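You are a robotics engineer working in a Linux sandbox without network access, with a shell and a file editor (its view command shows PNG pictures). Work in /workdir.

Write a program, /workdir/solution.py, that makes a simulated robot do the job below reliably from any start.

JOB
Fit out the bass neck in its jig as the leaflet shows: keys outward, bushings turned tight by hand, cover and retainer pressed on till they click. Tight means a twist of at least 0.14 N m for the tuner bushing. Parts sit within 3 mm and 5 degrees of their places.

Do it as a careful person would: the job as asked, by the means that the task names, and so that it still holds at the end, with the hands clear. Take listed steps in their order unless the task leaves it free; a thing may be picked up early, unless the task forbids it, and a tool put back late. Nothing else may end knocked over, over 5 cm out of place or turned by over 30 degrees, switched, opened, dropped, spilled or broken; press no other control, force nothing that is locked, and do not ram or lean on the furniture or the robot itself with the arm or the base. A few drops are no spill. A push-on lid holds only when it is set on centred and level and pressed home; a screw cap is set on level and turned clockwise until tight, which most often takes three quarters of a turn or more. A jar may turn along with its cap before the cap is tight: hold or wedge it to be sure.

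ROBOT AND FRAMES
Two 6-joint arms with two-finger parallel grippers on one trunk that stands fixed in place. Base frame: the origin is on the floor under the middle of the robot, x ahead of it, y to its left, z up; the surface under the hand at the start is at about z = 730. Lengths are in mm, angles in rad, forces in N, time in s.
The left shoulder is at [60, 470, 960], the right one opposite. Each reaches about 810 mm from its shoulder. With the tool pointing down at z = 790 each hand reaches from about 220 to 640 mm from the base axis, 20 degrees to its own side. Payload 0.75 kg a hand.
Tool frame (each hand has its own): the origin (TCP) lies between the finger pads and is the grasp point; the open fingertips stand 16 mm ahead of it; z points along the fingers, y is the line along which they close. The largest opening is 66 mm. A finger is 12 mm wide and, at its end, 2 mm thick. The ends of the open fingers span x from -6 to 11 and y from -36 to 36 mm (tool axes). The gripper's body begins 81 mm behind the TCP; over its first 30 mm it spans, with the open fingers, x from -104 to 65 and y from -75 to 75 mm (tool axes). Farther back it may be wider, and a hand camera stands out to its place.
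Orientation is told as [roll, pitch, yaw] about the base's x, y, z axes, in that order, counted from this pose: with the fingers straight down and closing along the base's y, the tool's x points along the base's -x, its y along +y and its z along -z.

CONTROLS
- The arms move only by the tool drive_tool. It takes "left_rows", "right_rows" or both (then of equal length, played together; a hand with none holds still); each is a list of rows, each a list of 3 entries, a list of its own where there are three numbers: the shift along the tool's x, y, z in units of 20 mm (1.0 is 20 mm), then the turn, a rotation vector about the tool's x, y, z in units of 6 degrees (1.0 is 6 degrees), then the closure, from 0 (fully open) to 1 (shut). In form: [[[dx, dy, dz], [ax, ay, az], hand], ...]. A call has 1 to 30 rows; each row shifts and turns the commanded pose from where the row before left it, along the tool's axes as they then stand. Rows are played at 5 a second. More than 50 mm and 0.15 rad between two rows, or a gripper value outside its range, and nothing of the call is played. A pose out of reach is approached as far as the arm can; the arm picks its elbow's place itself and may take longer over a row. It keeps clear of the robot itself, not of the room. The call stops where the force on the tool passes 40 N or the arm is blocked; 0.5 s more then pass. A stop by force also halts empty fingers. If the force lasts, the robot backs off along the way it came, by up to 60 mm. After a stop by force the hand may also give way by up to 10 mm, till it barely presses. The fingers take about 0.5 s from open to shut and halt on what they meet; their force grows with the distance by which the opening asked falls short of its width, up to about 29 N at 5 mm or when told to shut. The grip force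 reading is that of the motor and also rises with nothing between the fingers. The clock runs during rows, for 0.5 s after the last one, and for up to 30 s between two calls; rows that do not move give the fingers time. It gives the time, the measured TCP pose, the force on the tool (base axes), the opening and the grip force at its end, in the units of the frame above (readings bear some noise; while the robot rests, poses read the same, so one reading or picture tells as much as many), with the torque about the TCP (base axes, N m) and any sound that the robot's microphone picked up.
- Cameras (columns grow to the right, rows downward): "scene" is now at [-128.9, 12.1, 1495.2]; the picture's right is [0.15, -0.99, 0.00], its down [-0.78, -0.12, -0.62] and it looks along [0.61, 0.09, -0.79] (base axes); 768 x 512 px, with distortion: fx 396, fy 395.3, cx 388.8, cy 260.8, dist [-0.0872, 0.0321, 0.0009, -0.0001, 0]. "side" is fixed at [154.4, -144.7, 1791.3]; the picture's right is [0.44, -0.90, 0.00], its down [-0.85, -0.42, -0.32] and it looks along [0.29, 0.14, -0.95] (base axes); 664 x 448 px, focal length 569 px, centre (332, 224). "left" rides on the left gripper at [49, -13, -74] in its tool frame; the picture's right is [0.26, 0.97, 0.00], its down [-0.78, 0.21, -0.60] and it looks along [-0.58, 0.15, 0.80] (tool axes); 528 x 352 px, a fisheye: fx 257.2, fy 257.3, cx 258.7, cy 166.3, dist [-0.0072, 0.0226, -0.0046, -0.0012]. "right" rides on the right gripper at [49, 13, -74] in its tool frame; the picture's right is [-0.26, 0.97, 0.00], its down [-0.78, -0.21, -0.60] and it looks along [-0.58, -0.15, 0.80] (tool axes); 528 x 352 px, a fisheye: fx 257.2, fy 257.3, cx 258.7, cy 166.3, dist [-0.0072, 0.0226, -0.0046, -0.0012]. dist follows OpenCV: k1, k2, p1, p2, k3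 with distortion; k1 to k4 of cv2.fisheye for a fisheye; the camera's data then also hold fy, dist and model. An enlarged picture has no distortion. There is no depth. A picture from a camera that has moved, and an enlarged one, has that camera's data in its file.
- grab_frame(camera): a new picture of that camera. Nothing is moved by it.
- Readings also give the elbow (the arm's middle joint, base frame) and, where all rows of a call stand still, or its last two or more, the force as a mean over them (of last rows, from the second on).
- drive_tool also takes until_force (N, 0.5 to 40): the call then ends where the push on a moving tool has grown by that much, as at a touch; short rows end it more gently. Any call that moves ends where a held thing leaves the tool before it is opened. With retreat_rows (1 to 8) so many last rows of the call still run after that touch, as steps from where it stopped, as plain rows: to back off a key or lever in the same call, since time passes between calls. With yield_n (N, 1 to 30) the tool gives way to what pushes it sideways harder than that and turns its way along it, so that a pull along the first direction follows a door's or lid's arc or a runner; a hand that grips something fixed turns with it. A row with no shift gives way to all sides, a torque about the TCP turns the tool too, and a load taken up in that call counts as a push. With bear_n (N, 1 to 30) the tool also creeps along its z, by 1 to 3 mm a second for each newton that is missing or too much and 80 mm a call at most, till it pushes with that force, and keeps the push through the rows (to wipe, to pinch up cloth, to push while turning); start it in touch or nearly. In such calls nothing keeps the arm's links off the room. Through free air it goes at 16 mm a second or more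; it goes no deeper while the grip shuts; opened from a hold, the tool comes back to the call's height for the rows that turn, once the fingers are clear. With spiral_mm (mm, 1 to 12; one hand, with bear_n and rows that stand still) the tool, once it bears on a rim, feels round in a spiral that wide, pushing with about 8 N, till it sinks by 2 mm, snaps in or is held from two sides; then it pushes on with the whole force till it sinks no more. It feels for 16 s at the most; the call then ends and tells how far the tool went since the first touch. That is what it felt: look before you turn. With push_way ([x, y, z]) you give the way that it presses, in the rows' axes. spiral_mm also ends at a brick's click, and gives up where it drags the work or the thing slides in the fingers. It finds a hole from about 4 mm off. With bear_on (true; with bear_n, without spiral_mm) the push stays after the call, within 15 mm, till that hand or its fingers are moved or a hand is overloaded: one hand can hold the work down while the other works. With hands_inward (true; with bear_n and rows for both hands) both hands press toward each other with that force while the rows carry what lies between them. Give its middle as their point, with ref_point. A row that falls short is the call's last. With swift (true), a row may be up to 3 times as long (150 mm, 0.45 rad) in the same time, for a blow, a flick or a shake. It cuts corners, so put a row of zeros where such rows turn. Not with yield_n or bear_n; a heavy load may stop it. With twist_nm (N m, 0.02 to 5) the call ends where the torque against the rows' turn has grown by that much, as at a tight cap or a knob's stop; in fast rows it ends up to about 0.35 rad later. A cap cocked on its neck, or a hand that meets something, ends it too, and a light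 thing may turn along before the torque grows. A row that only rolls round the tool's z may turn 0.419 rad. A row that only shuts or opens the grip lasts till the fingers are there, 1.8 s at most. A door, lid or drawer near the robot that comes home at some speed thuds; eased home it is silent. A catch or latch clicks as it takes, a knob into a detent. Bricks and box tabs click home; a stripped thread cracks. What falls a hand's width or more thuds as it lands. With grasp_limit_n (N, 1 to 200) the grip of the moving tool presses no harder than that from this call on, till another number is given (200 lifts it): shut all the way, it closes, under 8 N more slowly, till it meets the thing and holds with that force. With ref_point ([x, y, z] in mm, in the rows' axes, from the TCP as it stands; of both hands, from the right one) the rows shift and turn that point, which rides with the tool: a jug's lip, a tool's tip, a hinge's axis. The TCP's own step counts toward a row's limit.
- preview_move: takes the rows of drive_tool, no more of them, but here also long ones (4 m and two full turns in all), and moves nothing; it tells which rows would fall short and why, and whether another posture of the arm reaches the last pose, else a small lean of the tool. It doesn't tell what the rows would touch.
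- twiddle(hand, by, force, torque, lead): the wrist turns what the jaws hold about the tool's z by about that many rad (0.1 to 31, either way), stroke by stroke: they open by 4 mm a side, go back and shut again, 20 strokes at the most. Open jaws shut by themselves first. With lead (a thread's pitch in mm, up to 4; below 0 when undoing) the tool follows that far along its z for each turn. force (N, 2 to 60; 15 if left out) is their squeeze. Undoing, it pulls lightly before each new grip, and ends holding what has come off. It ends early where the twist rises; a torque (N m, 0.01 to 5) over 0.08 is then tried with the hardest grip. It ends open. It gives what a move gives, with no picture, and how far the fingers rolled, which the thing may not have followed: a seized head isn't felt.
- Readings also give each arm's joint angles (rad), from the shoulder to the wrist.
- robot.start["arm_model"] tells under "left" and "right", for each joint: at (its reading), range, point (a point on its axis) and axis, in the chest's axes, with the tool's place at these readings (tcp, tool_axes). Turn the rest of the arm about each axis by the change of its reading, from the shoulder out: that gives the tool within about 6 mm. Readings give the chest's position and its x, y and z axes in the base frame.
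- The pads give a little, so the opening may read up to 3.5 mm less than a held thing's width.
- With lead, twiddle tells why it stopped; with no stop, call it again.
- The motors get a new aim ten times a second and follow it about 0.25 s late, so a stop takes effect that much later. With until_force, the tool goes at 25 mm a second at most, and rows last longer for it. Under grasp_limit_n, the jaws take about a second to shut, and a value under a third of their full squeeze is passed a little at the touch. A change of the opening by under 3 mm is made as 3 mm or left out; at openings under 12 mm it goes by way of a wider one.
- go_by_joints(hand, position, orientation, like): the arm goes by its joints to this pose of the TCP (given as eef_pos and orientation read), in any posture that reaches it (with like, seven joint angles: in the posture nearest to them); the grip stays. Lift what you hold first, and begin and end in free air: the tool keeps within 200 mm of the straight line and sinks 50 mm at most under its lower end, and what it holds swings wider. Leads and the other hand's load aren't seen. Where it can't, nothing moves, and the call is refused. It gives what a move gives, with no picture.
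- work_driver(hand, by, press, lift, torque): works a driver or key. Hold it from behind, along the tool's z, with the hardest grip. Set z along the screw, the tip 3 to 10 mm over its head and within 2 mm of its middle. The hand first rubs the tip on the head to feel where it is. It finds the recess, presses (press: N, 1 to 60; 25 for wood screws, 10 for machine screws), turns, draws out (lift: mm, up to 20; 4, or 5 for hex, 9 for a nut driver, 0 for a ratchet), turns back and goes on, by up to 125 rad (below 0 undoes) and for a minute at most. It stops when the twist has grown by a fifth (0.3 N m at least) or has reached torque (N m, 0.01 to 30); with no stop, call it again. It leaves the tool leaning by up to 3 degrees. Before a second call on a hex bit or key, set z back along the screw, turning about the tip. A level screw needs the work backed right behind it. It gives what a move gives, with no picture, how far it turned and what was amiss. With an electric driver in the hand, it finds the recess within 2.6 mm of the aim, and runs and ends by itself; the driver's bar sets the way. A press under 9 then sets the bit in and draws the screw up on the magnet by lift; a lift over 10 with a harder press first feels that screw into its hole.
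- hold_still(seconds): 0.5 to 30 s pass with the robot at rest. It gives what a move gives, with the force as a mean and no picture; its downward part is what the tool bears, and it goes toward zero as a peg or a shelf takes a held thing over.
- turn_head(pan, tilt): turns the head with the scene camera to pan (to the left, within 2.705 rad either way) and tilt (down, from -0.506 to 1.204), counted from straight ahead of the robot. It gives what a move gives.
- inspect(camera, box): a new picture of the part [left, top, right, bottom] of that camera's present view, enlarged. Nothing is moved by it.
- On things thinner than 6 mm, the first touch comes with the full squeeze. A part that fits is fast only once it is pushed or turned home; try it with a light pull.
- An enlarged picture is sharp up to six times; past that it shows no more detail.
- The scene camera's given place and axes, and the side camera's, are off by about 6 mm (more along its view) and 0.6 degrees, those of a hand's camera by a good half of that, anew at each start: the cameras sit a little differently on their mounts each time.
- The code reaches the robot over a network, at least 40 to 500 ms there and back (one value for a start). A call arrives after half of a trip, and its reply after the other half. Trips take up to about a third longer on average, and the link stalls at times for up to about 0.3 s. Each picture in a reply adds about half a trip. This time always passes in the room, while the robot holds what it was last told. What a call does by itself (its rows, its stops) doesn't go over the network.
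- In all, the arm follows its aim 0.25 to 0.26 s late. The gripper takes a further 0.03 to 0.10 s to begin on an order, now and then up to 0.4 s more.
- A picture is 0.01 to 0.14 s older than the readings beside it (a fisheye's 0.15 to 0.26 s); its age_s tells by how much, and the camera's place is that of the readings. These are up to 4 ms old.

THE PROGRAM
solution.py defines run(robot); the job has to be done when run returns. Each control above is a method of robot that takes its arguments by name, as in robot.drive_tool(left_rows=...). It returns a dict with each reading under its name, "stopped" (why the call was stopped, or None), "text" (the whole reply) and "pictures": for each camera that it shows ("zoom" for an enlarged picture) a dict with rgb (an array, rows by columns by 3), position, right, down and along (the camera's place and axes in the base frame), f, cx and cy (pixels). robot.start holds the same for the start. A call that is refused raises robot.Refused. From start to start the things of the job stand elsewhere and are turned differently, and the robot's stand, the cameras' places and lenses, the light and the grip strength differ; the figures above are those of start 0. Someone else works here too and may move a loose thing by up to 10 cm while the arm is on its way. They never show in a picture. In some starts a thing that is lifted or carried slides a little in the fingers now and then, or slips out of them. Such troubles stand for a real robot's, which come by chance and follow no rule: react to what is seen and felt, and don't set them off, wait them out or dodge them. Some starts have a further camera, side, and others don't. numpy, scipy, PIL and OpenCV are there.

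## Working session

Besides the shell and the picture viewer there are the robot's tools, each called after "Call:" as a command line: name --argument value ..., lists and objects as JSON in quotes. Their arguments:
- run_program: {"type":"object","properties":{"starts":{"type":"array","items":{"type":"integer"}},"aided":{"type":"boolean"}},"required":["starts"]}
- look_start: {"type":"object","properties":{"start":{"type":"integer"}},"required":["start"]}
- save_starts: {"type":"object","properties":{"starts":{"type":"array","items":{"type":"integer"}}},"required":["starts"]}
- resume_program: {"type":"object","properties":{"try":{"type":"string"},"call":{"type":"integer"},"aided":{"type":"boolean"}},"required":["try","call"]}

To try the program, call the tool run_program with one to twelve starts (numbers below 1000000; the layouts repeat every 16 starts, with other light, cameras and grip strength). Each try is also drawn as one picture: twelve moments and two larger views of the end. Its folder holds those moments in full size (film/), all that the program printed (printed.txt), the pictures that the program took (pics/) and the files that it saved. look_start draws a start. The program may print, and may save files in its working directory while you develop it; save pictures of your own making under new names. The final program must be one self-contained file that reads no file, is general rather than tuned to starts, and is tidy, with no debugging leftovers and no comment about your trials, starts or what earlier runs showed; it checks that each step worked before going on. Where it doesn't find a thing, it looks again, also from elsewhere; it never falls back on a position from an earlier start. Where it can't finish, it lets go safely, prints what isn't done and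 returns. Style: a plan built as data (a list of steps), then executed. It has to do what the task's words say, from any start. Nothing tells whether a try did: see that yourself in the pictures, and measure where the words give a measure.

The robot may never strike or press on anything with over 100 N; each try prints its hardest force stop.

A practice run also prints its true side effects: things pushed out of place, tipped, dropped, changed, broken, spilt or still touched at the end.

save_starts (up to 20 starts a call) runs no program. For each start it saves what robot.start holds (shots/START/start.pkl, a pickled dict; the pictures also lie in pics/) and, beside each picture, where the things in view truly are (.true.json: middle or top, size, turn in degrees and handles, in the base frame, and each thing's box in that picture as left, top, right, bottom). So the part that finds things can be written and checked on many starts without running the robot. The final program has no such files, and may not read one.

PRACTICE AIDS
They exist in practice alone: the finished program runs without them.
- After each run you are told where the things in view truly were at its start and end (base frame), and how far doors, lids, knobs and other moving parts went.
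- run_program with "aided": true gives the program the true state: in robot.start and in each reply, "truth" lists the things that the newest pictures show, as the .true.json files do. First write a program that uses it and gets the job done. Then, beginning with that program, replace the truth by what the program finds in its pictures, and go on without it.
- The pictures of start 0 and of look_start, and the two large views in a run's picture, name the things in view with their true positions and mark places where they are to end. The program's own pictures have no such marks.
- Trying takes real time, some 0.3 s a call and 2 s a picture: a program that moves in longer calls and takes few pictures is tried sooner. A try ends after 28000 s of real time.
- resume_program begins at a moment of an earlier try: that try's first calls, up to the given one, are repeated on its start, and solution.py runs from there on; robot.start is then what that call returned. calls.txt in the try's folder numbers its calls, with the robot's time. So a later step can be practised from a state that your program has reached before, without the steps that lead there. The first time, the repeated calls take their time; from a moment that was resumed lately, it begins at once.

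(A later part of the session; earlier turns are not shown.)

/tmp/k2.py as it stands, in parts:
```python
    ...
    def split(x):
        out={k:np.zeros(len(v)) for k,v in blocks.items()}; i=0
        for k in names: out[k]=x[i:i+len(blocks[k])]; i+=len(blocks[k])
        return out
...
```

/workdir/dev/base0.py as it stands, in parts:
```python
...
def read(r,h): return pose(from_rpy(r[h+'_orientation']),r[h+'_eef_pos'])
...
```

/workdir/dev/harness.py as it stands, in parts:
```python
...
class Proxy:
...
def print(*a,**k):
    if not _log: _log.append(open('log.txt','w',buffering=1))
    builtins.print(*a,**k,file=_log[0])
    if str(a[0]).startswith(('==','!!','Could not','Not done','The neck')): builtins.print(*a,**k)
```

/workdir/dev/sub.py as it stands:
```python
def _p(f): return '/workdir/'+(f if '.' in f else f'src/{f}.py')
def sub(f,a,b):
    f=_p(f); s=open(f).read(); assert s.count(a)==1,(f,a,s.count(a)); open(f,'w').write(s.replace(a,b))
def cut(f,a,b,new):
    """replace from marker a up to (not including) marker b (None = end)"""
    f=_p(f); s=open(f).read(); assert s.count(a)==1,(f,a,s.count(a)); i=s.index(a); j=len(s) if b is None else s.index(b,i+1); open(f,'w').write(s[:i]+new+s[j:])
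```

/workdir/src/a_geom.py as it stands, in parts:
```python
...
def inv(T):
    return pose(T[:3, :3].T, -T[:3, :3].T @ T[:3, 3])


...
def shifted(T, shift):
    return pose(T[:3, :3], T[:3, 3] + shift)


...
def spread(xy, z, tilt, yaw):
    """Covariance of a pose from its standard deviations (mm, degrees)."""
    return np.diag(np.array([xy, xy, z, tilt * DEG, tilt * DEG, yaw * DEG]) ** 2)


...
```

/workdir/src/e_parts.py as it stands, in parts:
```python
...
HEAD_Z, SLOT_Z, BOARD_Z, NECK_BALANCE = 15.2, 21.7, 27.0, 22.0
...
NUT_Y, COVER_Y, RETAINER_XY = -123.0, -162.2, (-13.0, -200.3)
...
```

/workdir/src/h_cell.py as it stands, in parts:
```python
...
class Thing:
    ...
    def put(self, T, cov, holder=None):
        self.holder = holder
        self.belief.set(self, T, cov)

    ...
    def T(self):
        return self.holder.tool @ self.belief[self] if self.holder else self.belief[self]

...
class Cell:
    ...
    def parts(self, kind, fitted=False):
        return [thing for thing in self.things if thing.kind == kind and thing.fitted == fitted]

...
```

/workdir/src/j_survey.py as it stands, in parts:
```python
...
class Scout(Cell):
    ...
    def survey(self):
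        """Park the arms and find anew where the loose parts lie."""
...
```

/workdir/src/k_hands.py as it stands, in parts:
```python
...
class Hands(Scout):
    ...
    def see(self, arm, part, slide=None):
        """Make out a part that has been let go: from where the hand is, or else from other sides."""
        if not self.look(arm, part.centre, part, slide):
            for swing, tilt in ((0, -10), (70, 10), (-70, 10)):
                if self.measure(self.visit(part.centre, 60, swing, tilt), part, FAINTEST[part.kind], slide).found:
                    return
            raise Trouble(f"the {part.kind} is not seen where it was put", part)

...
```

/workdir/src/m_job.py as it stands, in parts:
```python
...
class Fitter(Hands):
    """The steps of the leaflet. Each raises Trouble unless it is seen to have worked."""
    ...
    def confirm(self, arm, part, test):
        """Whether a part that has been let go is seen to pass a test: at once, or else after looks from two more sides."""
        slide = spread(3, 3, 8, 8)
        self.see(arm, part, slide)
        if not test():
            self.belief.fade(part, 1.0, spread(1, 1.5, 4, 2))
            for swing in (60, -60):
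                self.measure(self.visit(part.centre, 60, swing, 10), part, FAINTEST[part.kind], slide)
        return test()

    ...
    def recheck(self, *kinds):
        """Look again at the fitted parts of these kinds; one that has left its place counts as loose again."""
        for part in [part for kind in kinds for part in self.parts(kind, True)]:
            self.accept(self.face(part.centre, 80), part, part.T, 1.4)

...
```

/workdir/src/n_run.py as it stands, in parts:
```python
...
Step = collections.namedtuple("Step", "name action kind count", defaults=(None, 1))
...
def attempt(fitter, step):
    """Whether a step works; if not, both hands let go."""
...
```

```bash
cd /workdir; d=runs/070_start572; ls $d $d/film; sed -n 111,150p src/m_job.py; python - <<'E'
import glob,json,re
d='/workdir/runs/070_start572'
calls=[l.split() for l in open(d+'/calls.txt')]
print([(c[0],c[1]) for c in calls if c[3]=='go_by_joints'])
print([' '.join(c) for c in calls if len(c)>4][:10])
E
```

```text
runs/070_start572:
calls.txt
film
film.png
pics
printed.txt
solution.py

runs/070_start572/film:
00_0s.png
01_73s.png
02_183s.png
03_291s.png
04_575s.png
05_853s.png
06_1080s.png
07_1332s.png
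08_1825s.png
09_2245s.png
10_2915s.png
11_3128s.png
    def fit_neck(self):
        self.find("neck")
        if not self.neck_is_home():
            if self.neck.T[0, 3] < JIG_X - 60:
                self.recheck("tuner")
            if not self.neck_is_home([self.lay_neck()]):
                raise Trouble("the neck does not sit right")
        self.neck.fitted = True

    def lay_neck(self):
        """One hand holds the neck where it balances; the other, which is returned, watches the holes meet the posts."""
        arm, neck, goal = self.bring("neck", [NECK_HOME])
        head, rim = apply(goal, HEADSTOCK), POCKET_Z + POST_TOP - NECK_Z
        watcher, T = self.vantage(head + 50 * Z, 70, 0, -15, [other for other in self.arms.values() if other is not arm], 45)
        watcher.closure, watcher.parked = 0.0, False
        self.cross(watcher, T)
        self.bearings(watcher, head, 300, neck)

        def watch():
            self.check_hold(arm, apply(neck.T, HEADSTOCK + HEAD_Z * Z), watcher, 300)
            return apply(neck.T, HEADSTOCK) - head

        arm.move(self.holding_at(arm, pose(goal[:3, :3], neck.T[:3, 3] * (1, 1, 0)), NECK_Z + rim + 19), 8)
        self.check_hold(arm, size=340)
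        arm.follow(arm.paced([arm.q, *arm.line(self.holding_at(arm, goal, rim + 19), 30)], 12))
        watch()
        for attempt in range(6):
            arm.settle(self.holding_at(arm, goal, rim + 11), 1.2, 3, apply(self.belief[neck], HEADSTOCK))
            if length(watch()[:2]) < 2.0:
                arm.move(self.holding_at(arm, goal, rim - 12), 5)
                height = watch()[2]
                if height < rim - 2.5:
                    break
                arm.move(shifted(arm.tool, 22 * Z), 6)
        else:
            raise Trouble("the neck does not go over the posts")
        for attempt in range(8):
            if height > 5 and attempt < 3:
                arm.follow(arm.line(self.holding_at(arm, goal, 1), 4), pushing(2 * attempt))
            else:
[('1', '1.3'), ('2', '4.1'), ('48', '92.0'), ('81', '165.4'), ('101', '221.7'), ('123', '271.5'), ('142', '322.1'), ('163', '369.5'), ('181', '419.7'), ('204', '475.9'), ('224', '529.2'), ('247', '583.5'), ('267', '649.6'), ('299', '730.3'), ('328', '794.9'), ('333', '807.5'), ('334', '808.5'), ('375', '884.6'), ('380', '897.2'), ('381', '898.3'), ('440', '1020.8'), ('454', '1078.5'), ('484', '1116.7'), ('507', '1168.3'), ('526', '1207.1'), ('550', '1261.5'), ('570', '1301.8'), ('595', '1358.9'), ('614', '1398.5'), ('639', '1461.4'), ('658', '1501.0'), ('749', '1747.7'), ('826', '1961.9'), ('903', '2181.3'), ('1012', '2463.4'), ('1128', '2760.6'), ('1227', '3011.2'), ('1299', '3127.8')]
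[]
```

```bash
cd /workdir; python - <<'E'
exec(open('/workdir/dev/sub.py').read())
sub('m_job','''at once, or else after looks from two more sides."""
        slide = spread(3, 3, 8, 8)
        self.see(arm, part, slide)
        if not test():
''','''at once, or else after looks from two more sides.
        The nut always gets those, as a look from its end does not tell how far along its slot it lies."""
        slide = spread(3, 3, 8, 8)
        self.see(arm, part, slide)
        if part.kind == "nut" or not test():
''')
E
cat > dev/e34.py <<'E'
def run(robot):
    rb=Proxy(robot); f=Fitter(rb); f.survey(); f.neck.fitted=True
    orig=f.insert; n=[0]
    def insert(kind, homes, rim, sinks):
        n[0]+=1
        if n[0]>1: return orig(kind,homes,rim,sinks)
        arm,part,goal=orig(kind,[shifted(h,3*X) for h in homes],rim,sinks)
        goal=shifted(goal,-3*f.neck.T[:3,0]); part.put(goal,spread(0.4,1.5,2,1)); return arm,part,goal
    f.insert=insert
    for k in range(3):
        ok=attempt(f, Step('nut',Fitter.fit_nut))
        for p in f.things:
            if p.kind=='nut': print('== try',k,ok,np.round((inv(f.neck.T)@p.T)[:3,3]-(0,NUT_Y,SLOT_Z),2),rb.calls)
        if ok: break
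    if ok:
        f.recheck('nut'); print('== recheck',np.round((inv(f.neck.T)@f.parts('nut',True)[0].T)[:3,3]-(0,NUT_Y,SLOT_Z),2))
    print('== done',rb.calls)
E
dev/mk dev/e34.py; cat runs/064_start520/printed.txt; dev/pv 070_start572 318 385 6 300
```

```text
Could not set the nut in its slot: a nut is not where it was seen.
Could not set the nut in its slot: the nut does not sit right.
Could not set the nut in its slot: something is in the way of the nut.
The neck is fitted out.
[319, 324, 336, 337, 338, 339, 340, 341, 342, 343, 344, 345, 346, 347, 348, 349, 350, 351, 352, 353, 354, 355, 356, 357, 358, 359, 360, 362, 366, 370, 372, 383, 384, 385]
```

Call:
run_program --starts '[564,572,568,567]' --aided true

```text
start 564: the program crashed; ended at 194 s after 96 calls; force stops 0; side effects: none; picture: runs/071_start564/film.png
truly, at the start (base frame, mm): bass neck middle [444.0, 96.0, 753.0], turned -90.0 degrees; bass tuner middle [690.0, 390.0, 766.0], turned -90.0 degrees; tuner washer middle [516.0, 325.0, 749.0], turned -90.0 degrees; bass tuner middle [690.0, 328.0, 766.0], turned -90.0 degrees; tuner washer middle [516.0, 269.0, 749.0], turned -90.0 degrees; bass tuner middle [690.0, 266.0, 766.0], turned -90.0 degrees; tuner washer middle [516.0, 213.0, 749.0], turned -90.0 degrees; bass tuner middle [707.0, 142.0, 766.0], turned 133.0 degrees; tuner washer middle [516.0, 157.0, 749.0], turned -90.0 degrees; bass tuner middle [775.0, 313.0, 766.0], turned -152.0 degrees; tuner washer middle [516.0, 101.0, 749.0], turned -90.0 degrees; bone nut middle [412.0, -385.0, 744.0], turned 50.0 degrees; tuner bushing middle [552.0, -262.0, 748.0], turned 85.0 degrees; tuner bushing middle [575.0, -360.0, 748.0], turned 145.0 degrees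; tuner bushing middle [597.0, -297.0, 748.0], turned -90.0 degrees; tuner bushing middle [639.0, -313.0, 748.0], turned 105.0 degrees
truly, at the end (base frame, mm): bass neck middle [444.0, 96.0, 753.0], turned -90.0 degrees; bass tuner middle [690.0, 390.0, 766.0], turned -90.0 degrees; tuner washer middle [516.0, 325.0, 749.0], turned -90.0 degrees; bass tuner middle [690.0, 328.0, 766.0], turned -90.0 degrees; tuner washer middle [516.0, 269.0, 749.0], turned -90.0 degrees; bass tuner middle [690.0, 266.0, 766.0], turned -90.0 degrees; tuner washer middle [516.0, 213.0, 749.0], turned -90.0 degrees; bass tuner middle [707.0, 142.0, 766.0], turned 133.0 degrees; tuner washer middle [516.0, 157.0, 749.0], turned -90.0 degrees; bass tuner middle [775.0, 313.0, 766.0], turned -152.0 degrees; tuner washer middle [516.0, 101.0, 749.0], turned -90.0 degrees; bone nut middle [447.0, -27.0, 766.0], turned -90.0 degrees; tuner bushing middle [552.0, -262.0, 748.0], turned 85.0 degrees; tuner bushing middle [575.0, -360.0, 748.0], turned 145.0 degrees; tuner bushing middle [597.0, -297.0, 748.0], turned -90.0 degrees; tuner bushing middle [639.0, -313.0, 748.0], turned 105.0 degrees
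Could not nut: the nut does not sit right.
!!   at call 94
Traceback (most recent call last):
  File "solution.py", line 2606, in attempt
    step.action(fitter)
    ~~~~~~~~~~~^^^^^^^^
  File "solution.py", line 2556, in fit_nut
    self.accept(*self.insert("nut", homes, BOARD_Z - SLOT_Z, (3.5, 1.5)))
    ~~~~~~~~~~~^^^^^^^^^^^^^^^^^^^^^^^^^^^^^^^^^^^^^^^^^^^^^^^^^^^^^^^^^^
  File "solution.py", line 2375, in accept
    raise Trouble(f"the {part.kind} does not sit right")
<run_path>.Trouble: the nut does not sit right

During handling of the above exception, another exception occurred:

Traceback (most recent call last):
  File "solution.py", line 2785, in run
    ok=attempt(f, Step('nut',Fitter.fit_nut))
  File "solution.py", line 2609, in attempt
    fitter.recover(getattr(trouble, "lost", None))
    ~~~~~~~~~~~~~~^^^^^^^^^^^^^^^^^^^^^^^^^^^^^^^^
  File "solution.py", line 2687, in _rec
    print(f'!!   at call {s.robot.calls}'); _recover(s,lost); checkpoint(s,f'r{s.robot.calls}')
                                                              ~~~~~~~~~~^^^^^^^^^^^^^^^^^^^^^^^
  File "solution.py", line 2654, in checkpoint
    with open(f'state_{name}.pkl','wb') as f: _P(f).dump((cell,extra,rb.calls,rb.start,rb.truth))
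                                              ~~~~~~~~~~^^^^^^^^^^^^^^^^^^^^^^^^^^^^^^^^^^^^^^^^^
AttributeError: Can't get local object 'run.<locals>.insert'

start 572: the program crashed; ended at 189 s after 92 calls; force stops 0; side effects: none; picture: runs/071_start572/film.png
truly, at the start (base frame, mm): bass neck middle [444.0, 45.0, 753.0], turned -90.0 degrees; bass tuner middle [739.0, 383.0, 766.0], turned -2.0 degrees; tuner washer middle [516.0, 275.0, 749.0], turned -90.0 degrees; bass tuner middle [778.0, 257.0, 766.0], turned -18.0 degrees; tuner washer middle [516.0, 219.0, 749.0], turned -90.0 degrees; bass tuner middle [688.0, 261.0, 766.0], turned 157.0 degrees; tuner washer middle [516.0, 163.0, 749.0], turned -90.0 degrees; bass tuner middle [690.0, 154.0, 766.0], turned -90.0 degrees; tuner washer middle [516.0, 107.0, 749.0], turned -90.0 degrees; bass tuner middle [690.0, 92.0, 766.0], turned -90.0 degrees; tuner washer middle [516.0, 51.0, 749.0], turned -90.0 degrees; bone nut middle [421.0, -376.0, 744.0], turned 90.0 degrees; tuner bushing middle [475.0, -333.0, 748.0], turned 141.0 degrees; tuner bushing middle [581.0, -410.0, 748.0], turned -86.0 degrees; tuner bushing middle [597.0, -347.0, 748.0], turned -90.0 degrees; tuner bushing middle [641.0, -403.0, 748.0], turned -90.0 degrees
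truly, at the end (base frame, mm): bass neck middle [445.0, 45.0, 753.0], turned -90.0 degrees; bass tuner middle [739.0, 383.0, 766.0], turned -2.0 degrees; tuner washer middle [516.0, 275.0, 749.0], turned -90.0 degrees; bass tuner middle [778.0, 257.0, 766.0], turned -18.0 degrees; tuner washer middle [516.0, 219.0, 749.0], turned -90.0 degrees; bass tuner middle [688.0, 261.0, 766.0], turned 157.0 degrees; tuner washer middle [516.0, 163.0, 749.0], turned -90.0 degrees; bass tuner middle [690.0, 154.0, 766.0], turned -90.0 degrees; tuner washer middle [516.0, 107.0, 749.0], turned -90.0 degrees; bass tuner middle [690.0, 92.0, 766.0], turned -90.0 degrees; tuner washer middle [516.0, 51.0, 749.0], turned -90.0 degrees; bone nut middle [447.0, -78.0, 766.0], turned -90.0 degrees; tuner bushing middle [475.0, -333.0, 748.0], turned 141.0 degrees; tuner bushing middle [581.0, -410.0, 748.0], turned -86.0 degrees; tuner bushing middle [597.0, -347.0, 748.0], turned -90.0 degrees; tuner bushing middle [641.0, -403.0, 748.0], turned -90.0 degrees
Could not nut: the nut does not sit right.
!!   at call 90
Traceback (most recent call last):
  File "solution.py", line 2606, in attempt
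    step.action(fitter)
    ~~~~~~~~~~~^^^^^^^^
  File "solution.py", line 2556, in fit_nut
    self.accept(*self.insert("nut", homes, BOARD_Z - SLOT_Z, (3.5, 1.5)))
    ~~~~~~~~~~~^^^^^^^^^^^^^^^^^^^^^^^^^^^^^^^^^^^^^^^^^^^^^^^^^^^^^^^^^^
  File "solution.py", line 2375, in accept
    raise Trouble(f"the {part.kind} does not sit right")
<run_path>.Trouble: the nut does not sit right

During handling of the above exception, another exception occurred:

Traceback (most recent call last):
  File "solution.py", line 2785, in run
    ok=attempt(f, Step('nut',Fitter.fit_nut))
  File "solution.py", line 2609, in attempt
    fitter.recover(getattr(trouble, "lost", None))
    ~~~~~~~~~~~~~~^^^^^^^^^^^^^^^^^^^^^^^^^^^^^^^^
  File "solution.py", line 2687, in _rec
    print(f'!!   at call {s.robot.calls}'); _recover(s,lost); checkpoint(s,f'r{s.robot.calls}')
                                                              ~~~~~~~~~~^^^^^^^^^^^^^^^^^^^^^^^
  File "solution.py", line 2654, in checkpoint
    with open(f'state_{name}.pkl','wb') as f: _P(f).dump((cell,extra,rb.calls,rb.start,rb.truth))
                                              ~~~~~~~~~~^^^^^^^^^^^^^^^^^^^^^^^^^^^^^^^^^^^^^^^^^
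AttributeError: Can't get local object 'run.<locals>.insert'

start 568: the program crashed; ended at 248 s after 117 calls; force stops 0; side effects: none; picture: runs/071_start568/film.png
truly, at the start (base frame, mm): bass neck middle [344.0, 195.0, 753.0], turned -90.0 degrees; bass tuner middle [643.0, 551.0, 764.0], turned -123.0 degrees; tuner washer middle [416.0, 425.0, 749.0], turned -90.0 degrees; bass tuner middle [590.0, 428.0, 766.0], turned -90.0 degrees; tuner washer middle [416.0, 369.0, 749.0], turned -90.0 degrees; bass tuner middle [647.0, 375.0, 766.0], turned 88.0 degrees; tuner washer middle [416.0, 313.0, 749.0], turned -90.0 degrees; bass tuner middle [590.0, 304.0, 766.0], turned -90.0 degrees; tuner washer middle [416.0, 257.0, 749.0], turned -90.0 degrees; bass tuner middle [677.0, 234.0, 766.0], turned -80.0 degrees; tuner washer middle [416.0, 201.0, 749.0], turned -90.0 degrees; bone nut middle [354.0, -303.0, 734.0], turned 92.0 degrees; tuner bushing middle [404.0, -165.0, 748.0], turned -136.0 degrees; tuner bushing middle [418.0, -330.0, 738.0], turned 15.0 degrees; tuner bushing middle [478.0, -189.0, 748.0], turned 51.0 degrees; tuner bushing middle [514.0, -265.0, 748.0], turned 175.0 degrees
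truly, at the end (base frame, mm): bass neck middle [344.0, 193.0, 753.0], turned -90.0 degrees; bass tuner middle [643.0, 551.0, 764.0], turned -123.0 degrees; tuner washer middle [416.0, 425.0, 749.0], turned -90.0 degrees; bass tuner middle [590.0, 428.0, 766.0], turned -90.0 degrees; tuner washer middle [416.0, 369.0, 749.0], turned -90.0 degrees; bass tuner middle [647.0, 375.0, 766.0], turned 88.0 degrees; tuner washer middle [416.0, 313.0, 749.0], turned -90.0 degrees; bass tuner middle [590.0, 304.0, 766.0], turned -90.0 degrees; tuner washer middle [416.0, 257.0, 749.0], turned -90.0 degrees; bass tuner middle [677.0, 234.0, 766.0], turned -80.0 degrees; tuner washer middle [416.0, 201.0, 749.0], turned -90.0 degrees; bone nut middle [349.0, 78.0, 769.0], turned 43.0 degrees; tuner bushing middle [404.0, -165.0, 748.0], turned -136.0 degrees; tuner bushing middle [418.0, -330.0, 738.0], turned 15.0 degrees; tuner bushing middle [478.0, -189.0, 748.0], turned 51.0 degrees; tuner bushing middle [514.0, -265.0, 748.0], turned 175.0 degrees
Could not nut: the nut does not sit right.
!!   at call 115
Traceback (most recent call last):
  File "solution.py", line 2606, in attempt
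    step.action(fitter)
    ~~~~~~~~~~~^^^^^^^^
  File "solution.py", line 2556, in fit_nut
    self.accept(*self.insert("nut", homes, BOARD_Z - SLOT_Z, (3.5, 1.5)))
    ~~~~~~~~~~~^^^^^^^^^^^^^^^^^^^^^^^^^^^^^^^^^^^^^^^^^^^^^^^^^^^^^^^^^^
  File "solution.py", line 2375, in accept
    raise Trouble(f"the {part.kind} does not sit right")
<run_path>.Trouble: the nut does not sit right

During handling of the above exception, another exception occurred:

Traceback (most recent call last):
  File "solution.py", line 2785, in run
    ok=attempt(f, Step('nut',Fitter.fit_nut))
  File "solution.py", line 2609, in attempt
    fitter.recover(getattr(trouble, "lost", None))
    ~~~~~~~~~~~~~~^^^^^^^^^^^^^^^^^^^^^^^^^^^^^^^^
  File "solution.py", line 2687, in _rec
    print(f'!!   at call {s.robot.calls}'); _recover(s,lost); checkpoint(s,f'r{s.robot.calls}')
                                                              ~~~~~~~~~~^^^^^^^^^^^^^^^^^^^^^^^
  File "solution.py", line 2654, in checkpoint
    with open(f'state_{name}.pkl','wb') as f: _P(f).dump((cell,extra,rb.calls,rb.start,rb.truth))
                                              ~~~~~~~~~~^^^^^^^^^^^^^^^^^^^^^^^^^^^^^^^^^^^^^^^^^
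AttributeError: Can't get local object 'run.<locals>.insert'

start 567: the program crashed; ended at 200 s after 96 calls; force stops 0; side effects: none; picture: runs/071_start567/film.png
truly, at the start (base frame, mm): bass neck middle [394.0, 46.0, 753.0], turned -90.0 degrees; bass tuner middle [634.0, 376.0, 766.0], turned 178.0 degrees; tuner washer middle [466.0, 275.0, 749.0], turned -90.0 degrees; bass tuner middle [640.0, 278.0, 766.0], turned -90.0 degrees; tuner washer middle [466.0, 219.0, 749.0], turned -90.0 degrees; bass tuner middle [640.0, 216.0, 766.0], turned -90.0 degrees; tuner washer middle [466.0, 163.0, 749.0], turned -90.0 degrees; bass tuner middle [740.0, 193.0, 766.0], turned -58.0 degrees; tuner washer middle [466.0, 107.0, 749.0], turned -90.0 degrees; bass tuner middle [640.0, 92.0, 766.0], turned -90.0 degrees; tuner washer middle [466.0, 51.0, 749.0], turned -90.0 degrees; bone nut middle [595.0, -348.0, 744.0], turned -35.0 degrees; tuner bushing middle [438.0, -354.0, 748.0], turned -122.0 degrees; tuner bushing middle [472.0, -453.0, 738.0], turned 162.0 degrees; tuner bushing middle [552.0, -366.0, 748.0], turned -104.0 degrees; tuner bushing middle [579.0, -496.0, 738.0], turned -15.0 degrees
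truly, at the end (base frame, mm): bass neck middle [394.0, 46.0, 753.0], turned -90.0 degrees; bass tuner middle [634.0, 376.0, 766.0], turned 178.0 degrees; tuner washer middle [466.0, 275.0, 749.0], turned -90.0 degrees; bass tuner middle [640.0, 278.0, 766.0], turned -90.0 degrees; tuner washer middle [466.0, 219.0, 749.0], turned -90.0 degrees; bass tuner middle [640.0, 216.0, 766.0], turned -90.0 degrees; tuner washer middle [466.0, 163.0, 749.0], turned -90.0 degrees; bass tuner middle [740.0, 193.0, 766.0], turned -58.0 degrees; tuner washer middle [466.0, 107.0, 749.0], turned -90.0 degrees; bass tuner middle [640.0, 92.0, 766.0], turned -90.0 degrees; tuner washer middle [466.0, 51.0, 749.0], turned -90.0 degrees; bone nut middle [398.0, -77.0, 766.0], turned -90.0 degrees; tuner bushing middle [438.0, -354.0, 748.0], turned -122.0 degrees; tuner bushing middle [472.0, -453.0, 738.0], turned 162.0 degrees; tuner bushing middle [552.0, -366.0, 748.0], turned -104.0 degrees; tuner bushing middle [579.0, -496.0, 738.0], turned -15.0 degrees
Could not nut: the nut does not sit right.
!!   at call 94
Traceback (most recent call last):
  File "solution.py", line 2606, in attempt
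    step.action(fitter)
    ~~~~~~~~~~~^^^^^^^^
  File "solution.py", line 2556, in fit_nut
    self.accept(*self.insert("nut", homes, BOARD_Z - SLOT_Z, (3.5, 1.5)))
    ~~~~~~~~~~~^^^^^^^^^^^^^^^^^^^^^^^^^^^^^^^^^^^^^^^^^^^^^^^^^^^^^^^^^^
  File "solution.py", line 2375, in accept
    raise Trouble(f"the {part.kind} does not sit right")
<run_path>.Trouble: the nut does not sit right

During handling of the above exception, another exception occurred:

Traceback (most recent call last):
  File "solution.py", line 2785, in run
    ok=attempt(f, Step('nut',Fitter.fit_nut))
  File "solution.py", line 2609, in attempt
    fitter.recover(getattr(trouble, "lost", None))
    ~~~~~~~~~~~~~~^^^^^^^^^^^^^^^^^^^^^^^^^^^^^^^^
  File "solution.py", line 2687, in _rec
    print(f'!!   at call {s.robot.calls}'); _recover(s,lost); checkpoint(s,f'r{s.robot.calls}')
                                                              ~~~~~~~~~~^^^^^^^^^^^^^^^^^^^^^^^
  File "solution.py", line 2654, in checkpoint
    with open(f'state_{name}.pkl','wb') as f: _P(f).dump((cell,extra,rb.calls,rb.start,rb.truth))
                                              ~~~~~~~~~~^^^^^^^^^^^^^^^^^^^^^^^^^^^^^^^^^^^^^^^^^
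AttributeError: Can't get local object 'run.<locals>.insert'
```

```bash
cd /workdir; cp backup/solution_070.py solution.py; for d in runs/071*; do echo $d; grep -E "== |Could" $d/log.txt; done
```

```text
runs/071_start564
Could not nut: the nut does not sit right.
runs/071_start567
Could not nut: the nut does not sit right.
runs/071_start568
Could not nut: the nut does not sit right.
runs/071_start572
Could not nut: the nut does not sit right.
```

View /tmp/a.png

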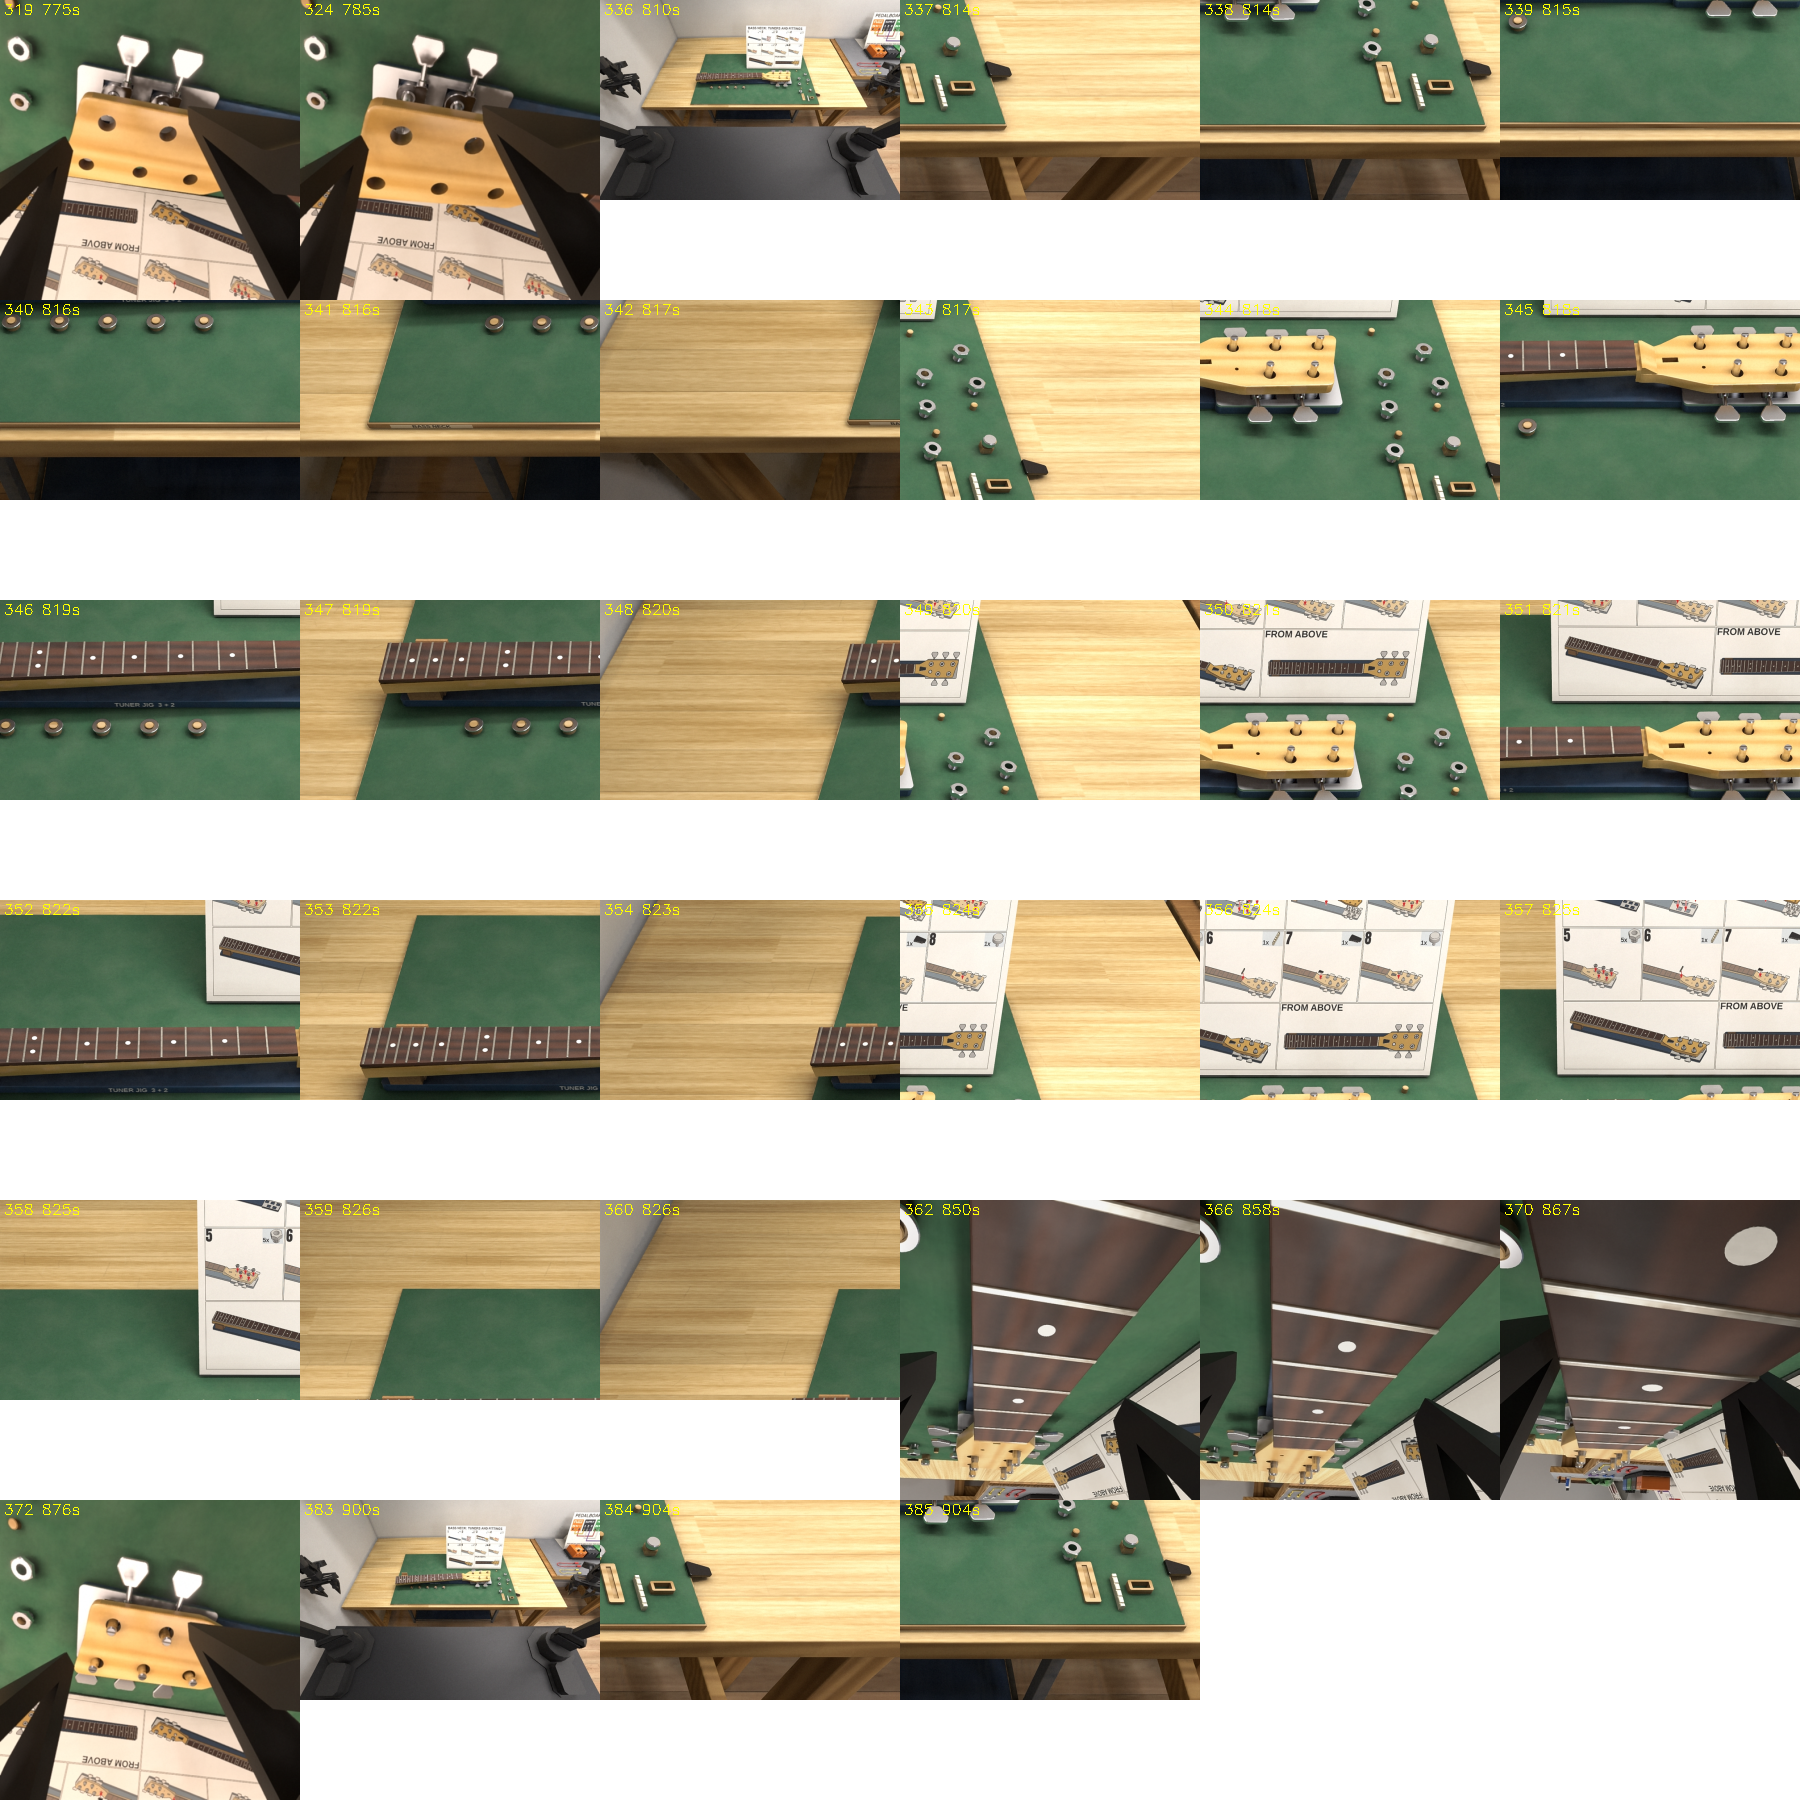

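```bash
cd /workdir; python - <<'E'
s=open('dev/e34.py').read()
s=s.replace("    f.insert=insert\n","    f.insert=insert; globals()['checkpoint']=lambda *a,**k:None\n")
open('dev/e34.py','w').write(s)
E
dev/mk dev/e34.py
```

```text
(no output)
```

Call:
run_program --starts '[564,572,568,567]' --aided true

```text
start 564: the program ran to its end; ended at 325 s after 149 calls; force stops 0; side effects: none; picture: runs/072_start564/film.png
truly, at the start (base frame, mm): bass neck middle [444.0, 96.0, 753.0], turned -90.0 degrees; bass tuner middle [690.0, 390.0, 766.0], turned -90.0 degrees; tuner washer middle [516.0, 325.0, 749.0], turned -90.0 degrees; bass tuner middle [690.0, 328.0, 766.0], turned -90.0 degrees; tuner washer middle [516.0, 269.0, 749.0], turned -90.0 degrees; bass tuner middle [690.0, 266.0, 766.0], turned -90.0 degrees; tuner washer middle [516.0, 213.0, 749.0], turned -90.0 degrees; bass tuner middle [707.0, 142.0, 766.0], turned 133.0 degrees; tuner washer middle [516.0, 157.0, 749.0], turned -90.0 degrees; bass tuner middle [775.0, 313.0, 766.0], turned -152.0 degrees; tuner washer middle [516.0, 101.0, 749.0], turned -90.0 degrees; bone nut middle [412.0, -385.0, 744.0], turned 50.0 degrees; tuner bushing middle [552.0, -262.0, 748.0], turned 85.0 degrees; tuner bushing middle [575.0, -360.0, 748.0], turned 145.0 degrees; tuner bushing middle [597.0, -297.0, 748.0], turned -90.0 degrees; tuner bushing middle [639.0, -313.0, 748.0], turned 105.0 degrees
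truly, at the end (base frame, mm): bass neck middle [431.0, 85.0, 758.0], turned -73.0 degrees; bass tuner middle [690.0, 390.0, 766.0], turned -90.0 degrees; tuner washer middle [516.0, 325.0, 749.0], turned -90.0 degrees; bass tuner middle [690.0, 328.0, 766.0], turned -90.0 degrees; tuner washer middle [516.0, 269.0, 749.0], turned -90.0 degrees; bass tuner middle [690.0, 266.0, 766.0], turned -90.0 degrees; tuner washer middle [516.0, 213.0, 749.0], turned -90.0 degrees; bass tuner middle [707.0, 142.0, 766.0], turned 133.0 degrees; tuner washer middle [516.0, 157.0, 749.0], turned -90.0 degrees; bass tuner middle [775.0, 313.0, 766.0], turned -152.0 degrees; tuner washer middle [516.0, 101.0, 749.0], turned -90.0 degrees; bone nut middle [432.0, -42.0, 744.0], turned -134.0 degrees; tuner bushing middle [552.0, -262.0, 748.0], turned 85.0 degrees; tuner bushing middle [575.0, -360.0, 748.0], turned 145.0 degrees; tuner bushing middle [597.0, -297.0, 748.0], turned -90.0 degrees; tuner bushing middle [639.0, -313.0, 748.0], turned 105.0 degrees
Could not nut: the nut does not sit right.
!!   at call 95
== try 0 False [-5.97 -0.27  0.87] 97
Could not nut: the nut does not sit right.
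!!   at call 127
== try 1 False [ -1.03 -11.45   1.2 ] 129
Could not nut: a place is out of reach.
!!   at call 141
== try 2 False [ 1.69 10.44  7.97] 149
== done 149

start 572: the program ran to its end; ended at 398 s after 164 calls; force stops 0; side effects: none; picture: runs/072_start572/film.png
truly, at the start (base frame, mm): bass neck middle [444.0, 45.0, 753.0], turned -90.0 degrees; bass tuner middle [739.0, 383.0, 766.0], turned -2.0 degrees; tuner washer middle [516.0, 275.0, 749.0], turned -90.0 degrees; bass tuner middle [778.0, 257.0, 766.0], turned -18.0 degrees; tuner washer middle [516.0, 219.0, 749.0], turned -90.0 degrees; bass tuner middle [688.0, 261.0, 766.0], turned 157.0 degrees; tuner washer middle [516.0, 163.0, 749.0], turned -90.0 degrees; bass tuner middle [690.0, 154.0, 766.0], turned -90.0 degrees; tuner washer middle [516.0, 107.0, 749.0], turned -90.0 degrees; bass tuner middle [690.0, 92.0, 766.0], turned -90.0 degrees; tuner washer middle [516.0, 51.0, 749.0], turned -90.0 degrees; bone nut middle [421.0, -376.0, 744.0], turned 90.0 degrees; tuner bushing middle [475.0, -333.0, 748.0], turned 141.0 degrees; tuner bushing middle [581.0, -410.0, 748.0], turned -86.0 degrees; tuner bushing middle [597.0, -347.0, 748.0], turned -90.0 degrees; tuner bushing middle [641.0, -403.0, 748.0], turned -90.0 degrees
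truly, at the end (base frame, mm): bass neck middle [445.0, 45.0, 753.0], turned -90.0 degrees; bass tuner middle [739.0, 383.0, 766.0], turned -2.0 degrees; tuner washer middle [516.0, 275.0, 749.0], turned -90.0 degrees; bass tuner middle [778.0, 257.0, 766.0], turned -18.0 degrees; tuner washer middle [516.0, 219.0, 749.0], turned -90.0 degrees; bass tuner middle [688.0, 261.0, 766.0], turned 157.0 degrees; tuner washer middle [516.0, 163.0, 749.0], turned -90.0 degrees; bass tuner middle [690.0, 154.0, 766.0], turned -90.0 degrees; tuner washer middle [516.0, 107.0, 749.0], turned -90.0 degrees; bass tuner middle [690.0, 92.0, 766.0], turned -90.0 degrees; tuner washer middle [516.0, 51.0, 749.0], turned -90.0 degrees; bone nut middle [451.0, -106.0, 763.0], turned -90.0 degrees; tuner bushing middle [475.0, -333.0, 748.0], turned 141.0 degrees; tuner bushing middle [581.0, -410.0, 748.0], turned -86.0 degrees; tuner bushing middle [597.0, -347.0, 748.0], turned -90.0 degrees; tuner bushing middle [641.0, -403.0, 748.0], turned -90.0 degrees
Could not nut: the nut does not sit right.
!!   at call 93
== try 0 False [ 2.24 -0.9   0.39] 95
Could not nut: the nut does not sit right.
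!!   at call 141
== try 1 False [ 1.69 -9.63  4.46] 143
Could not nut: a place is out of reach.
!!   at call 154
== try 2 False [  2.13 -26.86   0.43] 164
== done 164

start 568: the program ran to its end; ended at 982 s after 293 calls; force stops 1, the hardest at 40 N; side effects: bass nut on the floor; picture: runs/072_start568/film.png
truly, at the start (base frame, mm): bass neck middle [344.0, 195.0, 753.0], turned -90.0 degrees; bass tuner middle [643.0, 551.0, 764.0], turned -123.0 degrees; tuner washer middle [416.0, 425.0, 749.0], turned -90.0 degrees; bass tuner middle [590.0, 428.0, 766.0], turned -90.0 degrees; tuner washer middle [416.0, 369.0, 749.0], turned -90.0 degrees; bass tuner middle [647.0, 375.0, 766.0], turned 88.0 degrees; tuner washer middle [416.0, 313.0, 749.0], turned -90.0 degrees; bass tuner middle [590.0, 304.0, 766.0], turned -90.0 degrees; tuner washer middle [416.0, 257.0, 749.0], turned -90.0 degrees; bass tuner middle [677.0, 234.0, 766.0], turned -80.0 degrees; tuner washer middle [416.0, 201.0, 749.0], turned -90.0 degrees; bone nut middle [354.0, -303.0, 734.0], turned 92.0 degrees; tuner bushing middle [404.0, -165.0, 748.0], turned -136.0 degrees; tuner bushing middle [418.0, -330.0, 738.0], turned 15.0 degrees; tuner bushing middle [478.0, -189.0, 748.0], turned 51.0 degrees; tuner bushing middle [514.0, -265.0, 748.0], turned 175.0 degrees
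truly, at the end (base frame, mm): bass neck middle [293.0, 285.0, 752.0], turned -111.0 degrees; bass tuner middle [643.0, 551.0, 764.0], turned -123.0 degrees; tuner washer middle [418.0, 425.0, 749.0], turned -92.0 degrees; bass tuner middle [590.0, 428.0, 766.0], turned -90.0 degrees; tuner washer middle [418.0, 369.0, 749.0], turned -92.0 degrees; bass tuner middle [647.0, 375.0, 766.0], turned 88.0 degrees; tuner washer middle [416.0, 313.0, 749.0], turned -90.0 degrees; bass tuner middle [590.0, 304.0, 766.0], turned -90.0 degrees; tuner washer middle [417.0, 257.0, 749.0], turned -90.0 degrees; bass tuner middle [677.0, 234.0, 766.0], turned -80.0 degrees; tuner washer middle [416.0, 201.0, 749.0], turned -90.0 degrees; bone nut middle [-779.0, 378.0, 2.0], turned 130.0 degrees; tuner bushing middle [404.0, -165.0, 748.0], turned -136.0 degrees; tuner bushing middle [418.0, -330.0, 738.0], turned 15.0 degrees; tuner bushing middle [478.0, -189.0, 748.0], turned 51.0 degrees; tuner bushing middle [514.0, -265.0, 748.0], turned 175.0 degrees
Could not nut: the nut does not sit right.
!!   at call 113
== try 0 False [-0.27 -5.36 -2.03] 115
Could not nut: stopped in row 8 (left hand): the held thing left the tool; the commanded pose is now the measured one.
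!!   at call 129
Could not nut: stopped in row 7 (left hand): the force on the tool passed its limit at 40 N (the readings are from after the stop); the commanded pose is now the measured one.
!!   at call 291
== try 2 False [ 41.   524.31 -18.74] 293
== done 293

start 567: the program ran to its end; ended at 320 s after 145 calls; force stops 0; side effects: none; picture: runs/072_start567/film.png
truly, at the start (base frame, mm): bass neck middle [394.0, 46.0, 753.0], turned -90.0 degrees; bass tuner middle [634.0, 376.0, 766.0], turned 178.0 degrees; tuner washer middle [466.0, 275.0, 749.0], turned -90.0 degrees; bass tuner middle [640.0, 278.0, 766.0], turned -90.0 degrees; tuner washer middle [466.0, 219.0, 749.0], turned -90.0 degrees; bass tuner middle [640.0, 216.0, 766.0], turned -90.0 degrees; tuner washer middle [466.0, 163.0, 749.0], turned -90.0 degrees; bass tuner middle [740.0, 193.0, 766.0], turned -58.0 degrees; tuner washer middle [466.0, 107.0, 749.0], turned -90.0 degrees; bass tuner middle [640.0, 92.0, 766.0], turned -90.0 degrees; tuner washer middle [466.0, 51.0, 749.0], turned -90.0 degrees; bone nut middle [595.0, -348.0, 744.0], turned -35.0 degrees; tuner bushing middle [438.0, -354.0, 748.0], turned -122.0 degrees; tuner bushing middle [472.0, -453.0, 738.0], turned 162.0 degrees; tuner bushing middle [552.0, -366.0, 748.0], turned -104.0 degrees; tuner bushing middle [579.0, -496.0, 738.0], turned -15.0 degrees
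truly, at the end (base frame, mm): bass neck middle [391.0, 42.0, 753.0], turned -90.0 degrees; bass tuner middle [634.0, 376.0, 766.0], turned 178.0 degrees; tuner washer middle [466.0, 275.0, 749.0], turned -90.0 degrees; bass tuner middle [640.0, 278.0, 766.0], turned -90.0 degrees; tuner washer middle [466.0, 219.0, 749.0], turned -90.0 degrees; bass tuner middle [640.0, 216.0, 766.0], turned -90.0 degrees; tuner washer middle [466.0, 163.0, 749.0], turned -90.0 degrees; bass tuner middle [740.0, 193.0, 766.0], turned -58.0 degrees; tuner washer middle [466.0, 107.0, 749.0], turned -90.0 degrees; bass tuner middle [640.0, 92.0, 766.0], turned -90.0 degrees; tuner washer middle [466.0, 51.0, 749.0], turned -90.0 degrees; bone nut middle [395.0, -61.0, 769.0], turned -109.0 degrees; tuner bushing middle [438.0, -354.0, 748.0], turned -122.0 degrees; tuner bushing middle [472.0, -453.0, 738.0], turned 162.0 degrees; tuner bushing middle [552.0, -366.0, 748.0], turned -104.0 degrees; tuner bushing middle [579.0, -496.0, 738.0], turned -15.0 degrees
Could not nut: the nut does not sit right.
!!   at call 91
== try 0 False [ 2.31 -0.93  0.47] 93
Could not nut: the nut does not sit right.
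!!   at call 131
== try 1 False [ 0.13  1.61 -2.79] 133
Could not nut: the fingers did not close on the nut.
!!   at call 141
== done 145
```

```bash
cd /workdir; cp backup/solution_070.py solution.py; for d in runs/072*; do echo $d; grep -E "== |Could" $d/log.txt; done
```

```text
runs/072_start564
Could not nut: the nut does not sit right.
== try 0 False [-5.97 -0.27  0.87] 97
Could not nut: the nut does not sit right.
== try 1 False [ -1.03 -11.45   1.2 ] 129
Could not nut: a place is out of reach.
== try 2 False [ 1.69 10.44  7.97] 149
== done 149
runs/072_start567
Could not nut: the nut does not sit right.
== try 0 False [ 2.31 -0.93  0.47] 93
Could not nut: the nut does not sit right.
== try 1 False [ 0.13  1.61 -2.79] 133
Could not nut: the fingers did not close on the nut.
== done 145
runs/072_start568
Could not nut: the nut does not sit right.
== try 0 False [-0.27 -5.36 -2.03] 115
Could not nut: stopped in row 8 (left hand): the held thing left the tool; the commanded pose is now the measured one.
Could not nut: stopped in row 7 (left hand): the force on the tool passed its limit at 40 N (the readings are from after the stop); the commanded pose is now the measured one.
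== try 2 False [ 41.   524.31 -18.74] 293
== done 293
runs/072_start572
Could not nut: the nut does not sit right.
== try 0 False [ 2.24 -0.9   0.39] 95
Could not nut: the nut does not sit right.
== try 1 False [ 1.69 -9.63  4.46] 143
Could not nut: a place is out of reach.
== try 2 False [  2.13 -26.86   0.43] 164
== done 164
```

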